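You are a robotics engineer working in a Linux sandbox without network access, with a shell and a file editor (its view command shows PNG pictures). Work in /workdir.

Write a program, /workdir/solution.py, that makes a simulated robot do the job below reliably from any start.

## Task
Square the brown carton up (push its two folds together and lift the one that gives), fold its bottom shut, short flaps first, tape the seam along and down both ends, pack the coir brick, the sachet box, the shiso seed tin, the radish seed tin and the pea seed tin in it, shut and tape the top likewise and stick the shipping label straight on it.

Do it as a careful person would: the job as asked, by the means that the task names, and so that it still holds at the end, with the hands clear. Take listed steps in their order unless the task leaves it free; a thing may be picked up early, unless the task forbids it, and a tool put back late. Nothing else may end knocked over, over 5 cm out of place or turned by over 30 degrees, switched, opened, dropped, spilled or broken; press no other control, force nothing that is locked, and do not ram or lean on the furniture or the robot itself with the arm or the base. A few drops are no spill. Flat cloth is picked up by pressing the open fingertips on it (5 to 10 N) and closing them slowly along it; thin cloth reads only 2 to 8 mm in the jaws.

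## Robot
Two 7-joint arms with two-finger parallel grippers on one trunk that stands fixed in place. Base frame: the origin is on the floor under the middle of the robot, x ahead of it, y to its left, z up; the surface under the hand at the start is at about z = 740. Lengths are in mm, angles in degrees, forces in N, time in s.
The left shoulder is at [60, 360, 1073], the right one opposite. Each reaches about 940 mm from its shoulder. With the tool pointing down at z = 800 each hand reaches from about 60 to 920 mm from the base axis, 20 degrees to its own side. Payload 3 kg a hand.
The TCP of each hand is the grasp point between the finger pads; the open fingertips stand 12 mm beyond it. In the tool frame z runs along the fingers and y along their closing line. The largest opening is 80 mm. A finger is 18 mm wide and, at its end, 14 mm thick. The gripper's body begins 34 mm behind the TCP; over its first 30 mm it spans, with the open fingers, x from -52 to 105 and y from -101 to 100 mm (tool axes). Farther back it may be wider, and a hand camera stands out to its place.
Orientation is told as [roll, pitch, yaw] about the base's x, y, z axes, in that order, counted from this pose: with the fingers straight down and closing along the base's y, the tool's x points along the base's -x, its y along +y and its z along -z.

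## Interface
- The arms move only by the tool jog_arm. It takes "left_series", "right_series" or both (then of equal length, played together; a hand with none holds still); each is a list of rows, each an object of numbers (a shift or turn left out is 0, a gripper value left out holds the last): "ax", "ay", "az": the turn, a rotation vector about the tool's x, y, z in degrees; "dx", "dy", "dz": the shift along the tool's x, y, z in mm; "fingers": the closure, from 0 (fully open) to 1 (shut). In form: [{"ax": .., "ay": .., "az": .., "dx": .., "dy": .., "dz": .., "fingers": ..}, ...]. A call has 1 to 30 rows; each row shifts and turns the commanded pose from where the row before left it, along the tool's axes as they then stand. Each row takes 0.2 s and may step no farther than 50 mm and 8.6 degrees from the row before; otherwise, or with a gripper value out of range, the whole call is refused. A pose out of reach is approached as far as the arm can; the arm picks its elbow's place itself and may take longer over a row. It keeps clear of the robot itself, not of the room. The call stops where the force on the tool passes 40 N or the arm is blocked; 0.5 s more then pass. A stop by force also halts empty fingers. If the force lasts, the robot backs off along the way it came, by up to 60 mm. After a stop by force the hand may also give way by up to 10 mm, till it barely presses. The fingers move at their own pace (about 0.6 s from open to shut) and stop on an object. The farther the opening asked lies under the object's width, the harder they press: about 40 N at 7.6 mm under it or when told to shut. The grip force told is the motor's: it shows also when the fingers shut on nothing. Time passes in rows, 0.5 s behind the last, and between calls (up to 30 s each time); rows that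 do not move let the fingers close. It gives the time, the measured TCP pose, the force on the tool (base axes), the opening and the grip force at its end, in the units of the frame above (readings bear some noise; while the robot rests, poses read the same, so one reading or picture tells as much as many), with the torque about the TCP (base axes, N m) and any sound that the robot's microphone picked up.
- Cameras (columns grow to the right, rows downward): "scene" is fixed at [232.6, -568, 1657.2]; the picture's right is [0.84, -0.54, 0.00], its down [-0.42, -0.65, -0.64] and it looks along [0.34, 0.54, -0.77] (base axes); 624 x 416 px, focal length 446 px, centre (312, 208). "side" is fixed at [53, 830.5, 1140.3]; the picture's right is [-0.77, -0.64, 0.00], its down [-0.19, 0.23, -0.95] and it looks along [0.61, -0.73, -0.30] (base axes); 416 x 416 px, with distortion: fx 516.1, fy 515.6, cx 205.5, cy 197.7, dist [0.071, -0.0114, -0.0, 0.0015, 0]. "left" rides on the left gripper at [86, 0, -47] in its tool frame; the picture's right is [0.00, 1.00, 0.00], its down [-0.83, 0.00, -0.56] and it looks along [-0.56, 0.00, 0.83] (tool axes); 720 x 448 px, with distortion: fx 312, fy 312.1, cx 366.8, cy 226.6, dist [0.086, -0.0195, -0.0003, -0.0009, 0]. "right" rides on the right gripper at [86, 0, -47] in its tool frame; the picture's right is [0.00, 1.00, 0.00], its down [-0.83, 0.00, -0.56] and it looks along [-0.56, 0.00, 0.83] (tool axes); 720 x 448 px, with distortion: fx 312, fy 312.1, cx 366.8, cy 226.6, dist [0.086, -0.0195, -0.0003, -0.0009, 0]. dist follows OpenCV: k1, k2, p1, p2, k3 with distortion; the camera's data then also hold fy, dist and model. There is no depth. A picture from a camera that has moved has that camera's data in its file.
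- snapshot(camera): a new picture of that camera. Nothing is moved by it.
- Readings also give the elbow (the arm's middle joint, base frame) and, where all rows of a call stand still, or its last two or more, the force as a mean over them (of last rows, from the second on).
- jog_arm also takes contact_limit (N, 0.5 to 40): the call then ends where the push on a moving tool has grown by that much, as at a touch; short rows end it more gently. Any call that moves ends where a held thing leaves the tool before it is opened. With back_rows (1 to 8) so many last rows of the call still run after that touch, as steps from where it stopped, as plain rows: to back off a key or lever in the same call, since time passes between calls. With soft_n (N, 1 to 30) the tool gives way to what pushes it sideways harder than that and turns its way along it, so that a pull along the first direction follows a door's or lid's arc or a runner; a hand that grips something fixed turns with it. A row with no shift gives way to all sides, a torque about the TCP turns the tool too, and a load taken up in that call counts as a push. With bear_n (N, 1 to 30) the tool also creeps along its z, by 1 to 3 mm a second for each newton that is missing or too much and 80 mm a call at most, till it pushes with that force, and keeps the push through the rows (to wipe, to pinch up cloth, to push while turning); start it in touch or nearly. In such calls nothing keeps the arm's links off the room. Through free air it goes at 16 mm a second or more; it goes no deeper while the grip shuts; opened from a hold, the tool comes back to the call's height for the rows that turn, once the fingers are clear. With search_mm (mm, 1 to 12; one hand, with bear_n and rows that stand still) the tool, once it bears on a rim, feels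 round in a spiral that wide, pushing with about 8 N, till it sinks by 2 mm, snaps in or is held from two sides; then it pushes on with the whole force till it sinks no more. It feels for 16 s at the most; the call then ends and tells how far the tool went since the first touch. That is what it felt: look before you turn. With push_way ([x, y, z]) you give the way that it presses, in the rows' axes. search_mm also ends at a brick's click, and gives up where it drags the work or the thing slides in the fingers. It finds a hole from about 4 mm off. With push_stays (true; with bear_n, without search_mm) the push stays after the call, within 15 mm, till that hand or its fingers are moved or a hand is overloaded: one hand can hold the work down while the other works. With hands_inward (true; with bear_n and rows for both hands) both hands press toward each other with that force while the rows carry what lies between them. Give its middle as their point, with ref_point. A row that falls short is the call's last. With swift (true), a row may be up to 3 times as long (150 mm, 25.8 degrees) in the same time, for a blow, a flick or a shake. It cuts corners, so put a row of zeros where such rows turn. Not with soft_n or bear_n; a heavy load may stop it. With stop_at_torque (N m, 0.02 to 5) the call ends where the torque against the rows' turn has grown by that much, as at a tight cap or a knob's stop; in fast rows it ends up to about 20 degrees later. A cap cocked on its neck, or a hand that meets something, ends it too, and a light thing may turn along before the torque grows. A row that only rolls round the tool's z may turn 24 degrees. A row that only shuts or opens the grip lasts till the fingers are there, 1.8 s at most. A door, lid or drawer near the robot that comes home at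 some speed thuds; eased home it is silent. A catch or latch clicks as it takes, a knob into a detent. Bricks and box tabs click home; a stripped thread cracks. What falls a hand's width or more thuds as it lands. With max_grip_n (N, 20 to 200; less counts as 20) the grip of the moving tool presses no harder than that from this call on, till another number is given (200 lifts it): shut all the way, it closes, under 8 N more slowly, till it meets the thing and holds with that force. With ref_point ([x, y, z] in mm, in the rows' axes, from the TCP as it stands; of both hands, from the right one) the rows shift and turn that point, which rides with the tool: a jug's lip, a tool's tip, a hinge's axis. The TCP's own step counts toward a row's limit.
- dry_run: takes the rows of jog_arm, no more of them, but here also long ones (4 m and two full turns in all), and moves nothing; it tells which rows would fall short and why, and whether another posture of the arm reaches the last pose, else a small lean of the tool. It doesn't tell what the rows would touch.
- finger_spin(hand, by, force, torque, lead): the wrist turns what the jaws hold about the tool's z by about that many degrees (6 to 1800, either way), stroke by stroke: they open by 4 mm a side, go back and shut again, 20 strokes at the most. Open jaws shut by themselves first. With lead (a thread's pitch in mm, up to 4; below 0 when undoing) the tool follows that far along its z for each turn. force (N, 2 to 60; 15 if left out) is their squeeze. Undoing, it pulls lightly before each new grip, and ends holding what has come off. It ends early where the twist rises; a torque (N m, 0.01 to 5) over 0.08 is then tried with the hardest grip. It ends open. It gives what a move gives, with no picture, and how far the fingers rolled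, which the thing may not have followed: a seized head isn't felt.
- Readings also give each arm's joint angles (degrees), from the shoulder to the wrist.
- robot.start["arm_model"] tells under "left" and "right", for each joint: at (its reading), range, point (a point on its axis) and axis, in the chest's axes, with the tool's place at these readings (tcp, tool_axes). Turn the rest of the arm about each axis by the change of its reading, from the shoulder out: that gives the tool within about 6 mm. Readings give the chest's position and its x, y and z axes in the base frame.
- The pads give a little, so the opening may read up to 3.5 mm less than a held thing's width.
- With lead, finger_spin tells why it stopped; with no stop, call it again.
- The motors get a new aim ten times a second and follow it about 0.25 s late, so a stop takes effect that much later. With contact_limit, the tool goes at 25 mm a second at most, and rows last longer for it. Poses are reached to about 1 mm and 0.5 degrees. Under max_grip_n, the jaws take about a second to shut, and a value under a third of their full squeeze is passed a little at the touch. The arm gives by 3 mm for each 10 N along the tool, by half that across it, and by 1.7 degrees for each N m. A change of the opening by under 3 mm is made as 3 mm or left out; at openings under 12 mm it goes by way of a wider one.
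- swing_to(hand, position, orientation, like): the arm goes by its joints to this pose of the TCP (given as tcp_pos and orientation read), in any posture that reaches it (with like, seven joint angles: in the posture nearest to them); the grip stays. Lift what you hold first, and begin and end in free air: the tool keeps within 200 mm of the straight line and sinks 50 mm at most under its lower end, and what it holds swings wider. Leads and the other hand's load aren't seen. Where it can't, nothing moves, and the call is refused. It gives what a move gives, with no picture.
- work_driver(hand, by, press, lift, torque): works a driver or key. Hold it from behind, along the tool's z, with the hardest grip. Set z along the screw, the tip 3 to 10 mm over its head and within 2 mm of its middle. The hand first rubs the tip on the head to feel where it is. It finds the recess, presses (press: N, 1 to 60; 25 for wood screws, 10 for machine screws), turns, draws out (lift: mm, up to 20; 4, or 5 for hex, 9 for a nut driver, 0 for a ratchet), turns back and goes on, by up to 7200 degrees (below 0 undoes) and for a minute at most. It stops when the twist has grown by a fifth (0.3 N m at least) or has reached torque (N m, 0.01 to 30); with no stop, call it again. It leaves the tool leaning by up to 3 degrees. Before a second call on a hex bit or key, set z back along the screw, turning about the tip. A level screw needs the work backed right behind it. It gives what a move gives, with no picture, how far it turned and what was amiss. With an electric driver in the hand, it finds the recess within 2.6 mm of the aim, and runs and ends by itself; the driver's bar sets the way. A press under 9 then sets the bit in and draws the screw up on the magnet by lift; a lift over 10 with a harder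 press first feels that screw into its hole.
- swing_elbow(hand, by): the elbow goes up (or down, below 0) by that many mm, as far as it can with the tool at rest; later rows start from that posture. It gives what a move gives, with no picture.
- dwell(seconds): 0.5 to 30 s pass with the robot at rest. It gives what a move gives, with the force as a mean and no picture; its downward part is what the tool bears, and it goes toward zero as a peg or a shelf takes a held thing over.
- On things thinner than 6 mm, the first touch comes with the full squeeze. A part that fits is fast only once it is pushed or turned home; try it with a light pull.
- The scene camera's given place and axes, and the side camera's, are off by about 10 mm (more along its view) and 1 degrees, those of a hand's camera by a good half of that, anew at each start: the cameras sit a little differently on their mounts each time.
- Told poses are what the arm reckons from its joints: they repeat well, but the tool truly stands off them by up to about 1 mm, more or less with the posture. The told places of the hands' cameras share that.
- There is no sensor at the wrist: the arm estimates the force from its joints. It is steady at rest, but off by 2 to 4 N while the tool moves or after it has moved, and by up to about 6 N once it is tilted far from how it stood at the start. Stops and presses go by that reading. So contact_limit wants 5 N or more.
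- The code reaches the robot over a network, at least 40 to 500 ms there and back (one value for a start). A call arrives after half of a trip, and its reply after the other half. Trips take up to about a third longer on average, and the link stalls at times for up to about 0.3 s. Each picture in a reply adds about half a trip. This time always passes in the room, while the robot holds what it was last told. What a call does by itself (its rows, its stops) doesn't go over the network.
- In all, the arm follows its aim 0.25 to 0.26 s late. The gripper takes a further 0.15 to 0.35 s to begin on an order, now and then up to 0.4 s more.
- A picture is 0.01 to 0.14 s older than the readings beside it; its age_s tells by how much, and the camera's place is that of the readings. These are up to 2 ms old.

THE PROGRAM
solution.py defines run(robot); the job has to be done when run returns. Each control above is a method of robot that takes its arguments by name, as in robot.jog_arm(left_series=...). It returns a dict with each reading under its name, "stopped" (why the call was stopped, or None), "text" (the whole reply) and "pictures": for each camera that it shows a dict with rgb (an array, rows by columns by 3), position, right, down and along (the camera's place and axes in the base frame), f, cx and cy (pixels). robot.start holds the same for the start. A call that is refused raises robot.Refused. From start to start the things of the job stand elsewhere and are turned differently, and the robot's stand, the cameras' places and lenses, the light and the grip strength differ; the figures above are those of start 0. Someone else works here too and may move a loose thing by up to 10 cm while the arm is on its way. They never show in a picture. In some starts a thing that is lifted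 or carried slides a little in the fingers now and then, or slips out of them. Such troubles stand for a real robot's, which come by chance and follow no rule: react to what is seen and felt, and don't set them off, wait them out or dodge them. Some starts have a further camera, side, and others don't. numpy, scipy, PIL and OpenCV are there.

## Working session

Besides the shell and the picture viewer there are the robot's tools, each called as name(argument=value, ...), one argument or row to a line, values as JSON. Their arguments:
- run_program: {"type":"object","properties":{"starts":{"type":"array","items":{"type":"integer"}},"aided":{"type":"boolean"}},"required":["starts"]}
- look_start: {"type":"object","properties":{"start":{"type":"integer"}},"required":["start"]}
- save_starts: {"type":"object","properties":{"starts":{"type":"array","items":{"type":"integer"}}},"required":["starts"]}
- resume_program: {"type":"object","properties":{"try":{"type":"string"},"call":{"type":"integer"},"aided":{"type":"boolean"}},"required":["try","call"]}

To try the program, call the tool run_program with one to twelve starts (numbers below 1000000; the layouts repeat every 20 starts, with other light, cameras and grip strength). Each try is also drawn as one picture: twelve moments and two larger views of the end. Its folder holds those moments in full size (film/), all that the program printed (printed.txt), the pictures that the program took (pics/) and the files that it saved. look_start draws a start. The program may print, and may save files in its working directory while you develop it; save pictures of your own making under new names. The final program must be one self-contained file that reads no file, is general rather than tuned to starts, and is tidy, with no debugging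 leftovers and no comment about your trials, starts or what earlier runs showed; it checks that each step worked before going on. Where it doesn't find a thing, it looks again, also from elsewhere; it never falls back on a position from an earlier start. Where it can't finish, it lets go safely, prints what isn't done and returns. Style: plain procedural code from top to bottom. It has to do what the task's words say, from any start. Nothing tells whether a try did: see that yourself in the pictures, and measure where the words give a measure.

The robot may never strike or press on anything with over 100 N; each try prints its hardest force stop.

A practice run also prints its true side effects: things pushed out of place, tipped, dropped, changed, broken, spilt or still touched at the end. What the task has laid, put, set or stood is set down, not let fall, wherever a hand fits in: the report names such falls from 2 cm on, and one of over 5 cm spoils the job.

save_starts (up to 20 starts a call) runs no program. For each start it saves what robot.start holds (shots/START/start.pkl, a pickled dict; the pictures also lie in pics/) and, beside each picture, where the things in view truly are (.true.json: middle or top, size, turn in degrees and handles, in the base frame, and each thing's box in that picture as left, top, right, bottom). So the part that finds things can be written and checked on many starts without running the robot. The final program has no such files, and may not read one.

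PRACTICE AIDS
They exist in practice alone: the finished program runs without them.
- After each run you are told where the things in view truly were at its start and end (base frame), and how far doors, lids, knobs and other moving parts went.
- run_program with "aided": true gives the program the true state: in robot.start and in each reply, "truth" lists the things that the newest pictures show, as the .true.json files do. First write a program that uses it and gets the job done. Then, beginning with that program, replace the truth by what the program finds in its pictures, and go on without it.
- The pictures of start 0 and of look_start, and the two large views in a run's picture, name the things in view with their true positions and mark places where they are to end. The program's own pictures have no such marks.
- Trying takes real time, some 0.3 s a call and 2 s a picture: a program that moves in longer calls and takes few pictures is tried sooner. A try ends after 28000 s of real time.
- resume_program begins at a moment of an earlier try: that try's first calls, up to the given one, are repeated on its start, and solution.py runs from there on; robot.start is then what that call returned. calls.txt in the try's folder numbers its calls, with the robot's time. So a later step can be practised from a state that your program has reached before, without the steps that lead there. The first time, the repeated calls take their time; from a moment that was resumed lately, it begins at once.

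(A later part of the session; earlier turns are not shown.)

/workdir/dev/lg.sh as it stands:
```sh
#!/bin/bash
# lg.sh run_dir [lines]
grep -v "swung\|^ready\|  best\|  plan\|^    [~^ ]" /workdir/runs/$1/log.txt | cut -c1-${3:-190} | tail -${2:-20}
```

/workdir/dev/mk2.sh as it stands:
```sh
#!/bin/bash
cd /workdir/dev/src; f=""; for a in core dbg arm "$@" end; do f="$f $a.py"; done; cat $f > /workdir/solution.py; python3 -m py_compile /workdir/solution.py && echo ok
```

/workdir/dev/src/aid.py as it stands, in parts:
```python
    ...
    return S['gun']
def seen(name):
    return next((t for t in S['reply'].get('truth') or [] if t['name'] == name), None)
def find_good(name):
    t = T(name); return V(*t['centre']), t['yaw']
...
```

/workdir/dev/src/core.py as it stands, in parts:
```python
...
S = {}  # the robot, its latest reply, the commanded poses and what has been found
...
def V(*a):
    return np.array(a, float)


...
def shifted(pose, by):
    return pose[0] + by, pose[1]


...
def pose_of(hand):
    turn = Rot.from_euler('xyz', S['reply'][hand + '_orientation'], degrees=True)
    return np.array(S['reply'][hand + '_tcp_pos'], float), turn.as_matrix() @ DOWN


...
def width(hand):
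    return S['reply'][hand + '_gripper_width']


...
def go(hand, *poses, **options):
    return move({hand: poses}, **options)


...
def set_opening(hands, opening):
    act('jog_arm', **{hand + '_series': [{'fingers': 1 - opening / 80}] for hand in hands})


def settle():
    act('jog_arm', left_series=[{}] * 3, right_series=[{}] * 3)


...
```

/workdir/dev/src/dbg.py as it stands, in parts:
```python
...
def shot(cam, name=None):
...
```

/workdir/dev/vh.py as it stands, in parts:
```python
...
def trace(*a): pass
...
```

View /tmp/m.png

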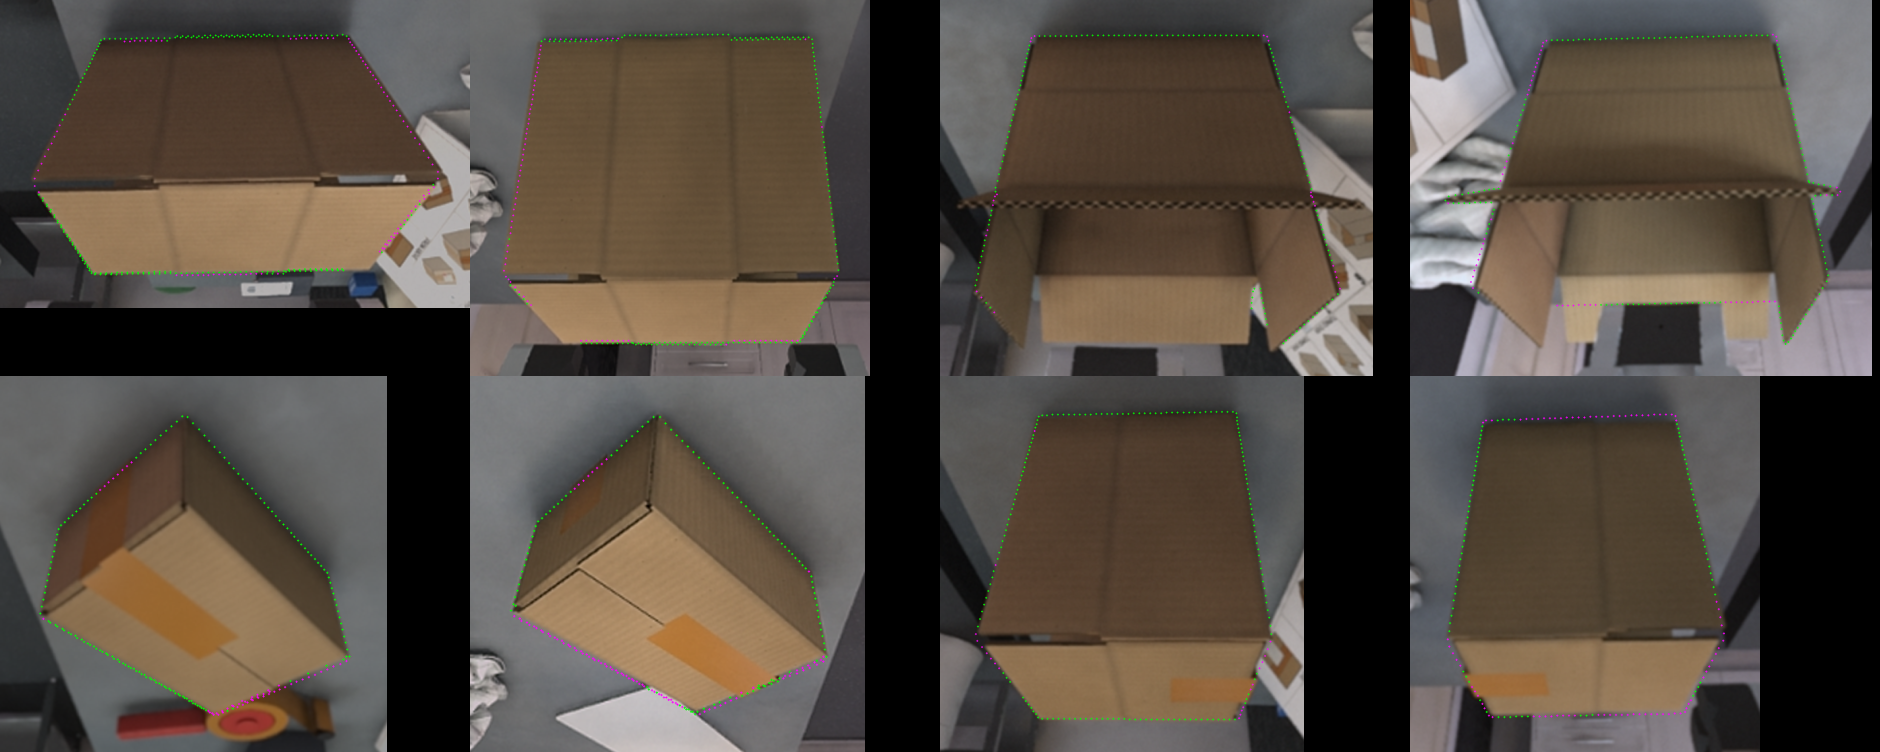

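```bash
cd /workdir; dev/lg.sh 095_start30 32 200 | grep -v "^  File\|^    " ; tail -22 runs/095_start30/calls.txt | cut -c1-150
```

```text
carton [602.1 116.3   0. ] -50.0 -0.16947738356175832
coir brick width 51.4 32.5 [-0.4 -0.9 -0.3]
[ 22.5  16.6 926. ] [-0.6  0.7 -0.1]
touch False [ 0.4 -0.3  0.7]
[ 21.7  25.  776. ] [-0.1  1.1  0.1]
let go (array([ 25.2,  26. , 763. ]), 6, 130.0)
 #487 t=800 c=[543.0, 66.0, 792.0] yaw 130.0 tilt 90 [90.3] baT=-66 frB=90 frT=-67 leT=-72 riT=-72 | FL[-0.2  1.8  1.5] FR[ 0.6  1.  -0.3]
packed coir brick [ 25.2  26.  763. ] 6 130.0
sachet box width 46.5 31.7 [ 0.3 -0.7 -1.2]
[-25.9  25.7 932. ] [-0.4  0.6  1. ]
touch False [ 0.2 -1.1  1.3]
[-26.7  34.1 783. ] [-0.2  0.2  3.3]
let go (array([-26.7,  34.1, 762. ]), 7, 129.0)
 #506 t=830 c=[539.0, 69.0, 792.0] yaw 129.0 tilt 90 [90.3] baT=-66 frB=90 frT=-67 leB=90 leT=-72 riT=-72 | FL[0.1 0.4 1. ] FR[0.4 1.8 0.2]
packed coir brick [ 28.   26.3 763. ] 5 129.0
packed sachet box [-26.7  34.1 762. ] 7 129.0
shiso seed tin width 52.1 31.5 [ 0.2 -1.2 -1.1]
   MOVED #516 shiso seed tin [691.0, 553.0, 766.0] 92.0 -> [631.0, 451.0, 773.0] 74.0 L [673.4, 398.1, 938.3] R [581.6, -112.6, 1074.5]
   #516 t=848 ['heard: thud', 'stopped in row 13 (left hand): the held thing left the tool; the commanded pose is now the measured one']
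<run_path>.Trouble: stopped in row 13 (left hand): the held thing left the tool; the commanded pose is now the measured one

TROUBLE stopped in row 13 (left hand): the held thing left the tool; the commanded pose is now the measured one
 qL [ -1.  18.   0. 118. -31.  39. -78.] qR [ 43.   2. -22. 118.  24.  55. -82.]
 #516 t=848 c=[539.0, 69.0, 792.0] yaw 129.0 tilt 90 [90.3] baT=-66 frT=-67 leT=-72 riT=-72 | FL[-0.7  3.7 -1. ] FR[0.7 2.5 0.7]
left [673.4 398.1 938.3] [5.2, 20.0, -99.4]
right [ 581.6 -112.6 1074.5] [0.0, -19.7, 89.8]
499 819.9 s jog_arm
500 823.3 s jog_arm
501 824.5 s jog_arm
502 826.1 s jog_arm
503 827.3 s jog_arm
504 828.7 s jog_arm
505 830.2 s jog_arm
506 830.3 s snapshot
507 832.6 s jog_arm
508 836.5 s jog_arm
509 837.7 s jog_arm
510 839.2 s jog_arm
511 839.4 s snapshot
512 840.7 s jog_arm
513 842.1 s jog_arm
514 843.8 s jog_arm
515 845.0 s jog_arm
516 848.3 s jog_arm
517 848.4 s snapshot
518 848.6 s snapshot
519 848.8 s snapshot
520 849.0 s snapshot
```

```bash
cd /workdir/dev/src; cat > t12.py <<'EOF'
def trial():
    name = 'shiso seed tin'
    def tell(tag):
        shot('left'); t = seen(name); p, R = pose_of('left')
        trace(tag, 't=%.1f' % S['reply']['clock'], t and (V(*t['centre']) - p, t['tilt'], t['yaw']), 'w', width('left'), S['reply']['left_grasp_force'])
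    start = S['left']
    pick = shifted(start, V(0, 0, -110 - 16))
    go('left', shifted(pick, V(0, 0, 41))); go('left', pick, mm=8)
    set_opening(['left'], 0); settle(); tell('gripped')
    for k in range(4):
        try:
            go('left', shifted(pick, V(0, 0, 150)), shifted(pick, V(-20, -170, 150)), mm=25); tell('over')
            go('left', shifted(pick, V(0, 0, 150)), mm=25); tell('back')
            go('left', shifted(pick, V(0, 0, 20)), mm=25); tell('low')
        except Trouble as e:
            tell('trouble'); shot('left', 'slip'); break
EOF
../mk2.sh t12
```

```text
ok
```

resume_program(
  try="095_start30",
  call=511,
  aided=true,
)

```text
start 30: the program ran to its end; ended at 846 s after 9 calls; force stops 0; side effects: kit shiso is still touched; picture: runs/098_start30/film.png
truly, at the start (base frame, mm): brown carton middle [648.0, 204.0, 742.0], turned -78.0 degrees; coir brick middle [548.0, 431.0, 763.0], turned 103.0 degrees; brown carton inside top [604.0, 195.0, 818.0], turned -78.0 degrees; sachet box middle [686.0, 456.0, 761.0], turned 96.0 degrees; shiso seed tin middle [691.0, 553.0, 766.0], turned 92.0 degrees; radish seed tin middle [600.0, 536.0, 766.0], turned 102.0 degrees; pea seed tin middle [510.0, 520.0, 766.0], turned 112.0 degrees; shipping label middle [700.0, -362.0, 815.0], turned -85.0 degrees; brown carton back bottom flap middle [592.0, 39.0, 751.0], turned to 0.0 degrees (shut 90.0, open 0.0); brown carton right bottom flap middle [603.0, 6.0, 744.0], turned to -0.0 degrees (shut 90.0, open 0.0); brown carton front bottom flap middle [561.0, 186.0, 742.0], turned to 0.0 degrees (shut 90.0, open 0.0); brown carton back wall middle [679.0, 58.0, 751.0], turned to 178.0 degrees (shut 90.0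, open 0.0); brown carton left bottom flap middle [557.0, 221.0, 748.0], turned to 0.0 degrees (shut 90.0, open 0.0); red tape gun middle [620.0, -154.0, 769.0], turned 10.0 degrees; brown carton left wall middle [640.0, 239.0, 748.0], turned to 2.0 degrees (shut 90.0, open 0.0); brown carton back top flap middle [766.0, 76.0, 751.0], turned to 0.0 degrees (shut 90.0, open 0.0)
truly, at the end (base frame, mm): brown carton middle [539.0, 69.0, 792.0], turned 129.0 degrees; coir brick middle [564.0, 121.0, 763.0], turned 129.0 degrees; brown carton inside top [598.0, 118.0, 748.0], turned 129.0 degrees; sachet box middle [593.0, 74.0, 762.0], turned 129.0 degrees; shiso seed tin middle [691.0, 553.0, 766.0], turned 92.0 degrees; radish seed tin middle [600.0, 536.0, 766.0], turned 102.0 degrees; pea seed tin middle [510.0, 520.0, 766.0], turned 112.0 degrees; shipping label middle [700.0, -362.0, 815.0], turned -85.0 degrees; picking board middle [609.0, 489.0, 743.0], turned 100.0 degrees; brown carton left top flap middle [692.0, 4.0, 851.0], turned to -71.7 degrees (shut 90.0, open 0.0); brown carton front top flap middle [512.0, 47.0, 858.0], turned to -67.2 degrees (shut 90.0, open 0.0); red tape gun middle [618.0, -150.0, 769.0], turned 10.0 degrees; brown carton left wall middle [669.0, 32.0, 792.0], turned to 89.7 degrees (shut 90.0, open 0.0); brown carton back top flap middle [684.0, 189.0, 859.0], turned to -65.6 degrees (shut 90.0, open 0.0); brown carton right top flap middle [504.0, 232.0, 851.0], turned to -71.8 degrees (shut 90.0, open 0.0); brown carton left bottom flap middle [645.0, 61.0, 746.0], turned to 89.8 degrees (shut 90.0, open 0.0)
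truly, parts that move: brown carton back bottom flap turns from 90 (shut) to 0 (open) degrees: 0 at the start, -89.2 to 90.3 on the way, 90 at the end; brown carton right bottom flap turns from 90 (shut) to 0 (open) degrees: -0 at the start, -0 to 151.7 on the way, 89.8 at the end; brown carton front bottom flap turns from 90 (shut) to 0 (open) degrees: 0 at the start, -88.4 to 90.3 on the way, 90.1 at the end; brown carton back wall turns from 90 (shut) to 0 (open) degrees: 178 at the start, 45 to 178 on the way, 90.3 at the end; brown carton left bottom flap turns from 90 (shut) to 0 (open) degrees: 0 at the start, 0 to 143.7 on the way, 89.8 at the end; brown carton left wall turns from 90 (shut) to 0 (open) degrees: 2 at the start, 2 to 135 on the way, 89.7 at the end; brown carton back top flap turns from 90 (shut) to 0 (open) degrees: 0 at the start, -115.5 to 2.3 on the way, -65.6 at the end; brown carton left top flap turns from 90 (shut) to 0 (open) degrees: 0 at the start, -125.2 to 0 on the way, -71.7 at the end
```

```bash
cd /workdir; cat runs/098_start30/log.txt | cut -c1-200 | head -30; cat runs/098_start30/calls.txt | tail -12
```

```text
    try: trial()
         ~~~~~^^
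  File "solution.py", line 442, in trial
    set_opening(['left'], 0); settle(); tell('gripped')
                                        ~~~~^^^^^^^^^^^
  File "solution.py", line 437, in tell
    shot('left'); t = seen(name); p, R = pose_of('left')
                      ^^^^
NameError: name 'seen' is not defined

TROUBLE name 'seen' is not defined
 qL [ -6.  46.  -8.  99. -27.  38. -70.] qR [ 43.   2. -22. 118.  24.  55. -82.]
 #5 t=846 c=[539.0, 69.0, 792.0] yaw 129.0 tilt 90 [89.7] baT=-66 frT=-67 leB=90 leT=-72 | FL[2.4 0.6 0.7] FR[0.5 1.9 0.7]
left [691.9 547.6 767.6] [-0.1, 21.8, -79.8]
right [ 581.7 -112.4 1074.4] [0.0, -19.7, 89.8]
509 837.7 s jog_arm
510 839.2 s jog_arm
511 839.4 s snapshot
512 840.7 s jog_arm
513 842.5 s jog_arm
514 844.2 s jog_arm
515 845.5 s jog_arm
516 845.6 s snapshot
517 845.8 s snapshot
518 846.0 s snapshot
519 846.2 s snapshot
520 846.4 s snapshot
```

```bash
cd /workdir/dev/src; python3 - <<'EOF'
s=open('aid.py').read()
d='''def seen(name):
    return next((t for t in S['reply'].get('truth') or [] if t['name'] == name), None)
'''
open('aid.py','w').write(s.replace(d,''))
open('dbg.py','a').write(d)
EOF
../mk2.sh t12
```

```text
ok
```

resume_program(
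  try="095_start30",
  call=511,
  aided=true,
)

```text
start 30: the program ran to its end; ended at 877 s after 29 calls; force stops 0; side effects: kit shiso is still touched; picture: runs/099_start30/film.png
truly, at the start (base frame, mm): brown carton middle [648.0, 204.0, 742.0], turned -78.0 degrees; coir brick middle [548.0, 431.0, 763.0], turned 103.0 degrees; brown carton inside top [604.0, 195.0, 818.0], turned -78.0 degrees; sachet box middle [686.0, 456.0, 761.0], turned 96.0 degrees; shiso seed tin middle [691.0, 553.0, 766.0], turned 92.0 degrees; radish seed tin middle [600.0, 536.0, 766.0], turned 102.0 degrees; pea seed tin middle [510.0, 520.0, 766.0], turned 112.0 degrees; shipping label middle [700.0, -362.0, 815.0], turned -85.0 degrees; brown carton back bottom flap middle [592.0, 39.0, 751.0], turned to 0.0 degrees (shut 90.0, open 0.0); brown carton right bottom flap middle [603.0, 6.0, 744.0], turned to -0.0 degrees (shut 90.0, open 0.0); brown carton front bottom flap middle [561.0, 186.0, 742.0], turned to 0.0 degrees (shut 90.0, open 0.0); brown carton back wall middle [679.0, 58.0, 751.0], turned to 178.0 degrees (shut 90.0, open 0.0); brown carton left bottom flap middle [557.0, 221.0, 748.0], turned to 0.0 degrees (shut 90.0, open 0.0); red tape gun middle [620.0, -154.0, 769.0], turned 10.0 degrees; brown carton left wall middle [640.0, 239.0, 748.0], turned to 2.0 degrees (shut 90.0, open 0.0); brown carton back top flap middle [766.0, 76.0, 751.0], turned to 0.0 degrees (shut 90.0, open 0.0)
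truly, at the end (base frame, mm): brown carton middle [539.0, 69.0, 792.0], turned 129.0 degrees; coir brick middle [564.0, 121.0, 763.0], turned 129.0 degrees; brown carton inside top [598.0, 118.0, 748.0], turned 129.0 degrees; sachet box middle [593.0, 74.0, 762.0], turned 129.0 degrees; shiso seed tin middle [691.0, 554.0, 787.0], turned 92.0 degrees; radish seed tin middle [600.0, 536.0, 766.0], turned 102.0 degrees; pea seed tin middle [510.0, 520.0, 766.0], turned 112.0 degrees; shipping label middle [700.0, -362.0, 815.0], turned -85.0 degrees; picking board middle [609.0, 489.0, 743.0], turned 100.0 degrees; brown carton left top flap middle [692.0, 4.0, 851.0], turned to -71.7 degrees (shut 90.0, open 0.0); brown carton front top flap middle [512.0, 47.0, 858.0], turned to -67.2 degrees (shut 90.0, open 0.0); red tape gun middle [618.0, -150.0, 769.0], turned 10.0 degrees; brown carton left wall middle [669.0, 32.0, 792.0], turned to 89.7 degrees (shut 90.0, open 0.0); brown carton back top flap middle [684.0, 189.0, 859.0], turned to -65.6 degrees (shut 90.0, open 0.0); brown carton right top flap middle [504.0, 232.0, 851.0], turned to -71.8 degrees (shut 90.0, open 0.0); brown carton left bottom flap middle [645.0, 61.0, 746.0], turned to 89.8 degrees (shut 90.0, open 0.0)
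truly, parts that move: brown carton back bottom flap turns from 90 (shut) to 0 (open) degrees: 0 at the start, 0 to 0 on the way, 0 at the end; brown carton right bottom flap turns from 90 (shut) to 0 (open) degrees: -0 at the start, -0 to 89.8 on the way, 89.8 at the end; brown carton front bottom flap turns from 90 (shut) to 0 (open) degrees: 0 at the start, 0 to 0 on the way, 0 at the end; brown carton back wall turns from 90 (shut) to 0 (open) degrees: 178 at the start, 90.3 to 178 on the way, 90.3 at the end; brown carton left bottom flap turns from 90 (shut) to 0 (open) degrees: 0 at the start, 0 to 89.8 on the way, 89.8 at the end; brown carton left wall turns from 90 (shut) to 0 (open) degrees: 2 at the start, 2 to 89.7 on the way, 89.7 at the end; brown carton back top flap turns from 90 (shut) to 0 (open) degrees: 0 at the start, -65.6 to 0 on the way, -65.6 at the end; brown carton left top flap turns from 90 (shut) to 0 (open) degrees: -71.7 at the start, -71.7 to -71.7 on the way, -71.7 at the end
```

```bash
cd /workdir; cat runs/099_start30/log.txt | cut -c1-200 | head -30
```

```text
gripped t=845.5 (array([-0.7,  5.1, -1.6]), 0, 92.0) w 52.1 32.1
over t=848.9 (array([-0.4,  4.1, -1. ]), 0, 92.0) w 52.1 32.4
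back t=851.2 (array([-1.1,  4.7, -1.9]), 0, 92.0) w 52.1 32.6
low t=853.2 (array([-1. ,  5. , -2.1]), 0, 92.0) w 52.1 32.0
over t=856.6 (array([-1.1,  3.8, -1.7]), 0, 92.0) w 52.1 32.2
back t=858.9 (array([-0.7,  5.1, -2.7]), 0, 92.0) w 52.1 31.8
low t=861.6 (array([-0.8,  5.2, -1.8]), 0, 92.0) w 52.1 32.1
over t=865.0 (array([-0.9,  4.3, -1.5]), 0, 92.0) w 52.1 31.9
back t=867.3 (array([-1.2,  5.1, -1.9]), 0, 92.0) w 52.1 31.6
low t=869.3 (array([-0.6,  4.4, -1.7]), 0, 92.0) w 52.1 32.0
over t=872.8 (array([-1.1,  4.8, -1.4]), 0, 92.0) w 52.1 32.2
back t=875.0 (array([-1.4,  6.3, -2. ]), 0, 92.0) w 52.1 32.2
low t=877.1 (array([-1.3,  4.4, -1.6]), 0, 92.0) w 52.1 31.5
```

```bash
cd /workdir/dev/src; cat > t12.py <<'EOF'
def trial():
    name = 'shiso seed tin'
    def tell(tag):
        t = seen(name); p, R = pose_of('left')
        trace(tag, 't=%.1f' % S['reply']['clock'], t and (V(*t['centre']) - p, t['tilt'], t['yaw']), 'w', width('left'), S['reply']['left_grasp_force'])
    start = S['left']
    pick = shifted(start, V(0, 0, -110))
    go('left', shifted(pick, V(0, 0, 25))); go('left', pick, mm=8)
    set_opening(['left'], 0); settle(); tell('gripped')
    try:
        for k in range(3):
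            for by in [V(0, 0, 25), V(0, 0, 75), V(0, 0, 150), V(-5, -50, 150), V(-10, -100, 150), V(-15, -150, 150), V(0, 0, 150), V(0, 0, 25)]:
                go('left', shifted(pick, by), mm=25); tell(str(by))
    except Trouble as e:
        tell('trouble'); shot('left', 'slip')
EOF
../mk2.sh t12
```

```text
ok
```

resume_program(
  try="095_start30",
  call=511,
  aided=true,
)

```text
start 30: the program ran to its end; ended at 878 s after 28 calls; force stops 0; side effects: kit shiso is still touched; picture: runs/100_start30/film.png
truly, at the start (base frame, mm): brown carton middle [648.0, 204.0, 742.0], turned -78.0 degrees; coir brick middle [548.0, 431.0, 763.0], turned 103.0 degrees; brown carton inside top [604.0, 195.0, 818.0], turned -78.0 degrees; sachet box middle [686.0, 456.0, 761.0], turned 96.0 degrees; shiso seed tin middle [691.0, 553.0, 766.0], turned 92.0 degrees; radish seed tin middle [600.0, 536.0, 766.0], turned 102.0 degrees; pea seed tin middle [510.0, 520.0, 766.0], turned 112.0 degrees; shipping label middle [700.0, -362.0, 815.0], turned -85.0 degrees; brown carton back bottom flap middle [592.0, 39.0, 751.0], turned to 0.0 degrees (shut 90.0, open 0.0); brown carton right bottom flap middle [603.0, 6.0, 744.0], turned to -0.0 degrees (shut 90.0, open 0.0); brown carton front bottom flap middle [561.0, 186.0, 742.0], turned to 0.0 degrees (shut 90.0, open 0.0); brown carton back wall middle [679.0, 58.0, 751.0], turned to 178.0 degrees (shut 90.0, open 0.0); brown carton left bottom flap middle [557.0, 221.0, 748.0], turned to 0.0 degrees (shut 90.0, open 0.0); red tape gun middle [620.0, -154.0, 769.0], turned 10.0 degrees; brown carton left wall middle [640.0, 239.0, 748.0], turned to 2.0 degrees (shut 90.0, open 0.0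); brown carton back top flap middle [766.0, 76.0, 751.0], turned to 0.0 degrees (shut 90.0, open 0.0)
truly, at the end (base frame, mm): brown carton middle [539.0, 69.0, 792.0], turned 129.0 degrees; coir brick middle [564.0, 121.0, 763.0], turned 129.0 degrees; brown carton inside top [598.0, 118.0, 748.0], turned 129.0 degrees; sachet box middle [593.0, 74.0, 762.0], turned 129.0 degrees; shiso seed tin middle [691.0, 552.0, 792.0], turned 92.0 degrees; radish seed tin middle [600.0, 536.0, 766.0], turned 102.0 degrees; pea seed tin middle [510.0, 520.0, 766.0], turned 112.0 degrees; shipping label middle [700.0, -362.0, 815.0], turned -85.0 degrees; picking board middle [609.0, 489.0, 743.0], turned 100.0 degrees; brown carton left top flap middle [692.0, 4.0, 851.0], turned to -71.7 degrees (shut 90.0, open 0.0); brown carton front top flap middle [512.0, 47.0, 858.0], turned to -67.2 degrees (shut 90.0, open 0.0); red tape gun middle [618.0, -150.0, 769.0], turned 10.0 degrees; brown carton left wall middle [669.0, 32.0, 792.0], turned to 89.7 degrees (shut 90.0, open 0.0); brown carton back top flap middle [684.0, 189.0, 859.0], turned to -65.6 degrees (shut 90.0, open 0.0); brown carton right top flap middle [504.0, 232.0, 851.0], turned to -71.8 degrees (shut 90.0, open 0.0); brown carton left bottom flap middle [645.0, 61.0, 746.0], turned to 89.8 degrees (shut 90.0, open 0.0)
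truly, parts that move: brown carton back bottom flap turns from 90 (shut) to 0 (open) degrees: 0 at the start, 0 to 0 on the way, 0 at the end; brown carton right bottom flap turns from 90 (shut) to 0 (open) degrees: -0 at the start, -0 to -0 on the way, -0 at the end; brown carton front bottom flap turns from 90 (shut) to 0 (open) degrees: 0 at the start, 0 to 0 on the way, 0 at the end; brown carton back wall turns from 90 (shut) to 0 (open) degrees: 178 at the start, 90.3 to 178 on the way, 90.3 at the end; brown carton left bottom flap turns from 90 (shut) to 0 (open) degrees: 0 at the start, 0 to 89.8 on the way, 89.8 at the end; brown carton left wall turns from 90 (shut) to 0 (open) degrees: 2 at the start, 2 to 89.7 on the way, 89.7 at the end; brown carton back top flap turns from 90 (shut) to 0 (open) degrees: 0 at the start, -65.6 to 0 on the way, -65.6 at the end; brown carton left top flap turns from 90 (shut) to 0 (open) degrees: -71.7 at the start, -71.7 to -71.7 on the way, -71.7 at the end
```

```bash
cd /workdir; cat runs/100_start30/log.txt | cut -c1-200 | head -30
```

```text
gripped t=845.0 (array([ -1. ,   5.1, -17.4]), 0, 92.0) w 52.1 31.6
[ 0.  0. 25.] t=846.0 (array([ -0.7,   5. , -17.9]), 0, 92.0) w 52.1 32.1
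[ 0.  0. 75.] t=847.0 (array([ -1.1,   4.9, -16.9]), 0, 92.0) w 52.1 32.2
[  0.   0. 150.] t=848.3 (array([ -1.3,   5. , -17.1]), 0, 92.0) w 52.1 32.2
[ -5. -50. 150.] t=849.5 (array([ -1.2,   4.5, -17.6]), 0, 92.0) w 52.1 31.9
[ -10. -100.  150.] t=850.7 (array([ -0.6,   5.1, -17.3]), 0, 92.0) w 52.1 32.2
[ -15. -150.  150.] t=852.0 (array([ -0.8,   4.3, -17.4]), 0, 92.0) w 52.1 32.0
[  0.   0. 150.] t=854.1 (array([ -1.2,   5. , -16.8]), 0, 92.0) w 52.1 31.9
[ 0.  0. 25.] t=855.7 (array([ -1.2,   4.4, -17.4]), 0, 92.0) w 52.1 31.6
[ 0.  0. 25.] t=856.5 (array([ -1.1,   5.4, -17.3]), 0, 92.0) w 52.1 32.0
[ 0.  0. 75.] t=857.5 (array([ -0.7,   5.4, -17.2]), 0, 92.0) w 52.1 31.3
[  0.   0. 150.] t=858.9 (array([ -1.5,   5.2, -17.7]), 0, 92.0) w 52.1 31.5
[ -5. -50. 150.] t=860.1 (array([ -1. ,   5.1, -17.1]), 0, 92.0) w 52.1 32.3
[ -10. -100.  150.] t=861.4 (array([ -0.6,   5.3, -16.9]), 0, 92.0) w 52.1 32.1
[ -15. -150.  150.] t=863.4 (array([ -1.5,   4.5, -17.3]), 0, 92.0) w 52.1 31.8
[  0.   0. 150.] t=865.4 (array([ -0.7,   4.4, -17.7]), 0, 92.0) w 52.1 31.7
[ 0.  0. 25.] t=867.0 (array([ -1.3,   5.2, -16.9]), 0, 92.0) w 52.1 31.6
[ 0.  0. 25.] t=867.9 (array([ -1. ,   5. , -17.7]), 0, 92.0) w 52.1 31.2
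[ 0.  0. 75.] t=868.9 (array([ -1.1,   4.6, -17.9]), 0, 92.0) w 52.1 31.9
[  0.   0. 150.] t=870.2 (array([ -0.9,   5.5, -17.7]), 0, 92.0) w 52.1 31.4
[ -5. -50. 150.] t=871.4 (array([ -1.2,   5.4, -16.9]), 0, 92.0) w 52.1 31.4
[ -10. -100.  150.] t=872.8 (array([ -1.2,   4.9, -17.1]), 0, 92.0) w 52.1 31.9
[ -15. -150.  150.] t=874.0 (array([ -1.8,   4.7, -17.7]), 0, 92.0) w 52.1 31.8
[  0.   0. 150.] t=876.1 (array([ -1.3,   4.8, -17.3]), 0, 92.0) w 52.1 31.7
[ 0.  0. 25.] t=877.7 (array([ -1.3,   4.7, -17.5]), 0, 92.0) w 52.1 32.2
```

```bash
cd /workdir/dev/src; wc -l *.py; cat ../mk2.sh; cat core.py
```

```text
   60 aid.py
  180 arm.py
   91 carry.py
  185 core.py
   70 dbg.py
   11 end.py
  121 fit.py
   55 flaps.py
   25 job.py
   59 label.py
   40 pack.py
   46 see.py
   76 shapes.py
   60 square.py
   18 t10.py
    8 t11.py
   15 t12.py
   14 t9.py
  117 tape.py
 1251 total
#!/bin/bash
cd /workdir/dev/src; f=""; for a in core dbg arm "$@" end; do f="$f $a.py"; done; cat $f > /workdir/solution.py; python3 -m py_compile /workdir/solution.py && echo ok
"""Makes up a flat carton, tapes its bottom, packs five goods in it, tapes its top and labels it."""
import cv2
import numpy as np
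from scipy.optimize import least_squares
from scipy.spatial.transform import Rotation as Rot

TABLE = 740.0
SHELF_HEIGHT = 1378.0  # of the lamp under the shelf that overhangs the back of the table
HANDS = ('left', 'right')
SIDE = {'left': 1, 'right': -1}
OTHER = {'left': 'right', 'right': 'left'}
DOWN = np.diag([-1.0, 1.0, -1.0])  # tool axes with the fingers straight down

S = {}  # the robot, its latest reply, the commanded poses and what has been found


class Trouble(Exception):
    """A step did not work out."""


# ---------------------------------------------------------------- geometry

def V(*a):
    return np.array(a, float)


def unit(v):
    return np.array(v, float) / np.linalg.norm(v)


def sind(a):
    return np.sin(np.radians(a))


def cosd(a):
    return np.cos(np.radians(a))


def Rx(a):
    return Rot.from_euler('x', a, degrees=True).as_matrix()


def Ry(a):
    return Rot.from_euler('y', a, degrees=True).as_matrix()


def Rz(a):
    return Rot.from_euler('z', a, degrees=True).as_matrix()


def nearest(angle, to, period):
    """The same angle, give or take whole periods, as near as can be to another."""
    return angle - period * np.round((angle - to) / period)


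def frame(z, x):
    """Axes with this z and with their x as near as can be to that one."""
    z = unit(z)
    x = unit(x - z * np.dot(x, z))
    return np.column_stack([x, np.cross(z, x), z])


def place(R, on_tool, at):
    """The pose with tool axes R that puts a point of the tool at a place."""
    return at - R @ on_tool, R


def within(base, pose):
    """A pose given in the axes of another one, told in the base frame."""
    return base[0] + base[1] @ pose[0], base[1] @ pose[1]


def flat(at, heading):
    return np.array(at, float), Rz(heading)


def heading_of(pose):
    return np.degrees(np.arctan2(pose[1][1, 0], pose[1][0, 0]))


def shifted(pose, by):
    return pose[0] + by, pose[1]


def turn_between(a, b):
    return Rot.from_matrix(a[1].T @ b[1]).as_rotvec()


def between(a, b, t):
    return a[0] + (b[0] - a[0]) * t, a[1] @ Rot.from_rotvec(turn_between(a, b) * t).as_matrix()


def fractions(a, b, mm, deg):
    """Even steps from pose a to pose b, none longer than mm or deg."""
    n = max(np.linalg.norm(b[0] - a[0]) / mm, np.degrees(np.linalg.norm(turn_between(a, b))) / deg, 1)
    return np.arange(1, np.ceil(n) + 1) / np.ceil(n)


# ---------------------------------------------------------------- moving

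def act(control, **arguments):
    S['reply'] = getattr(S['robot'], control)(**arguments)
    S['heard'] += S['reply']['text'] + '\n'
    return S['reply']


def pose_of(hand):
    turn = Rot.from_euler('xyz', S['reply'][hand + '_orientation'], degrees=True)
    return np.array(S['reply'][hand + '_tcp_pos'], float), turn.as_matrix() @ DOWN


def force(hand):
    return np.array(S['reply'][hand + '_force'], float)


def width(hand):
    return S['reply'][hand + '_gripper_width']


def joints(hand):
    return np.array(S['reply'][hand + '_joint angles'], float)


def take_poses_as_read():
    for hand in HANDS:
        S[hand] = pose_of(hand)


def row(a, b):
    shift, turn = a[1].T @ (b[0] - a[0]), np.degrees(turn_between(a, b))
    return dict(zip(('dx', 'dy', 'dz', 'ax', 'ay', 'az'), map(float, [*shift, *turn])))


def move(ways, mm=40, deg=8, opening=None, **options):
    """Takes each hand in ways through its list of poses, all in step. Tells whether a touch ended the move."""
    poses = {hand: [S[hand]] for hand in ways}
    for aims in zip(*ways.values()):
        legs = {hand: (poses[hand][-1], aim) for hand, aim in zip(ways, aims)}
        steps = max((fractions(*leg, mm, deg) for leg in legs.values()), key=len)
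        for hand, leg in legs.items():
            poses[hand] += [between(*leg, t) for t in steps]
    rows = {hand: [row(a, b) for a, b in zip(way, way[1:])] for hand, way in poses.items()}
    if opening is not None:
        for hand in rows:
            rows[hand][0]['fingers'] = 1 - opening / 80
    count = min(map(len, rows.values()))
    batch = int(np.ceil(count / np.ceil(count / 30)))
    for i in range(0, count, batch):
        reply = act('jog_arm', **{hand + '_series': rows[hand][i:i + batch] for hand in rows}, **options)
        if reply['stopped'] or 'out of reach' in reply['text']:
            for hand in ways:
                S[hand] = pose_of(hand)
            if reply['stopped'] and 'contact_limit' in options:
                return True
            raise Trouble(reply['stopped'] or 'a hand fell short of its aim')
    for hand, way in poses.items():
        S[hand] = way[-1]
    return False


def go(hand, *poses, **options):
    return move({hand: poses}, **options)


def both(pairs, **options):
    """Takes the two hands through a list of (left, right) poses."""
    return move(dict(zip(HANDS, zip(*pairs))), **options)


def nudge(hand, by, **options):
    return go(hand, shifted(S[hand], by), **options)


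def set_opening(hands, opening):
    act('jog_arm', **{hand + '_series': [{'fingers': 1 - opening / 80}] for hand in hands})


def settle():
    act('jog_arm', left_series=[{}] * 3, right_series=[{}] * 3)


def begin(robot):
    S.update(robot=robot, reply=robot.start, heard='', model=ARM_MODEL(robot), chest=V(*robot.start['chest position']),
             load={hand: [] for hand in HANDS})
    take_poses_as_read()
```

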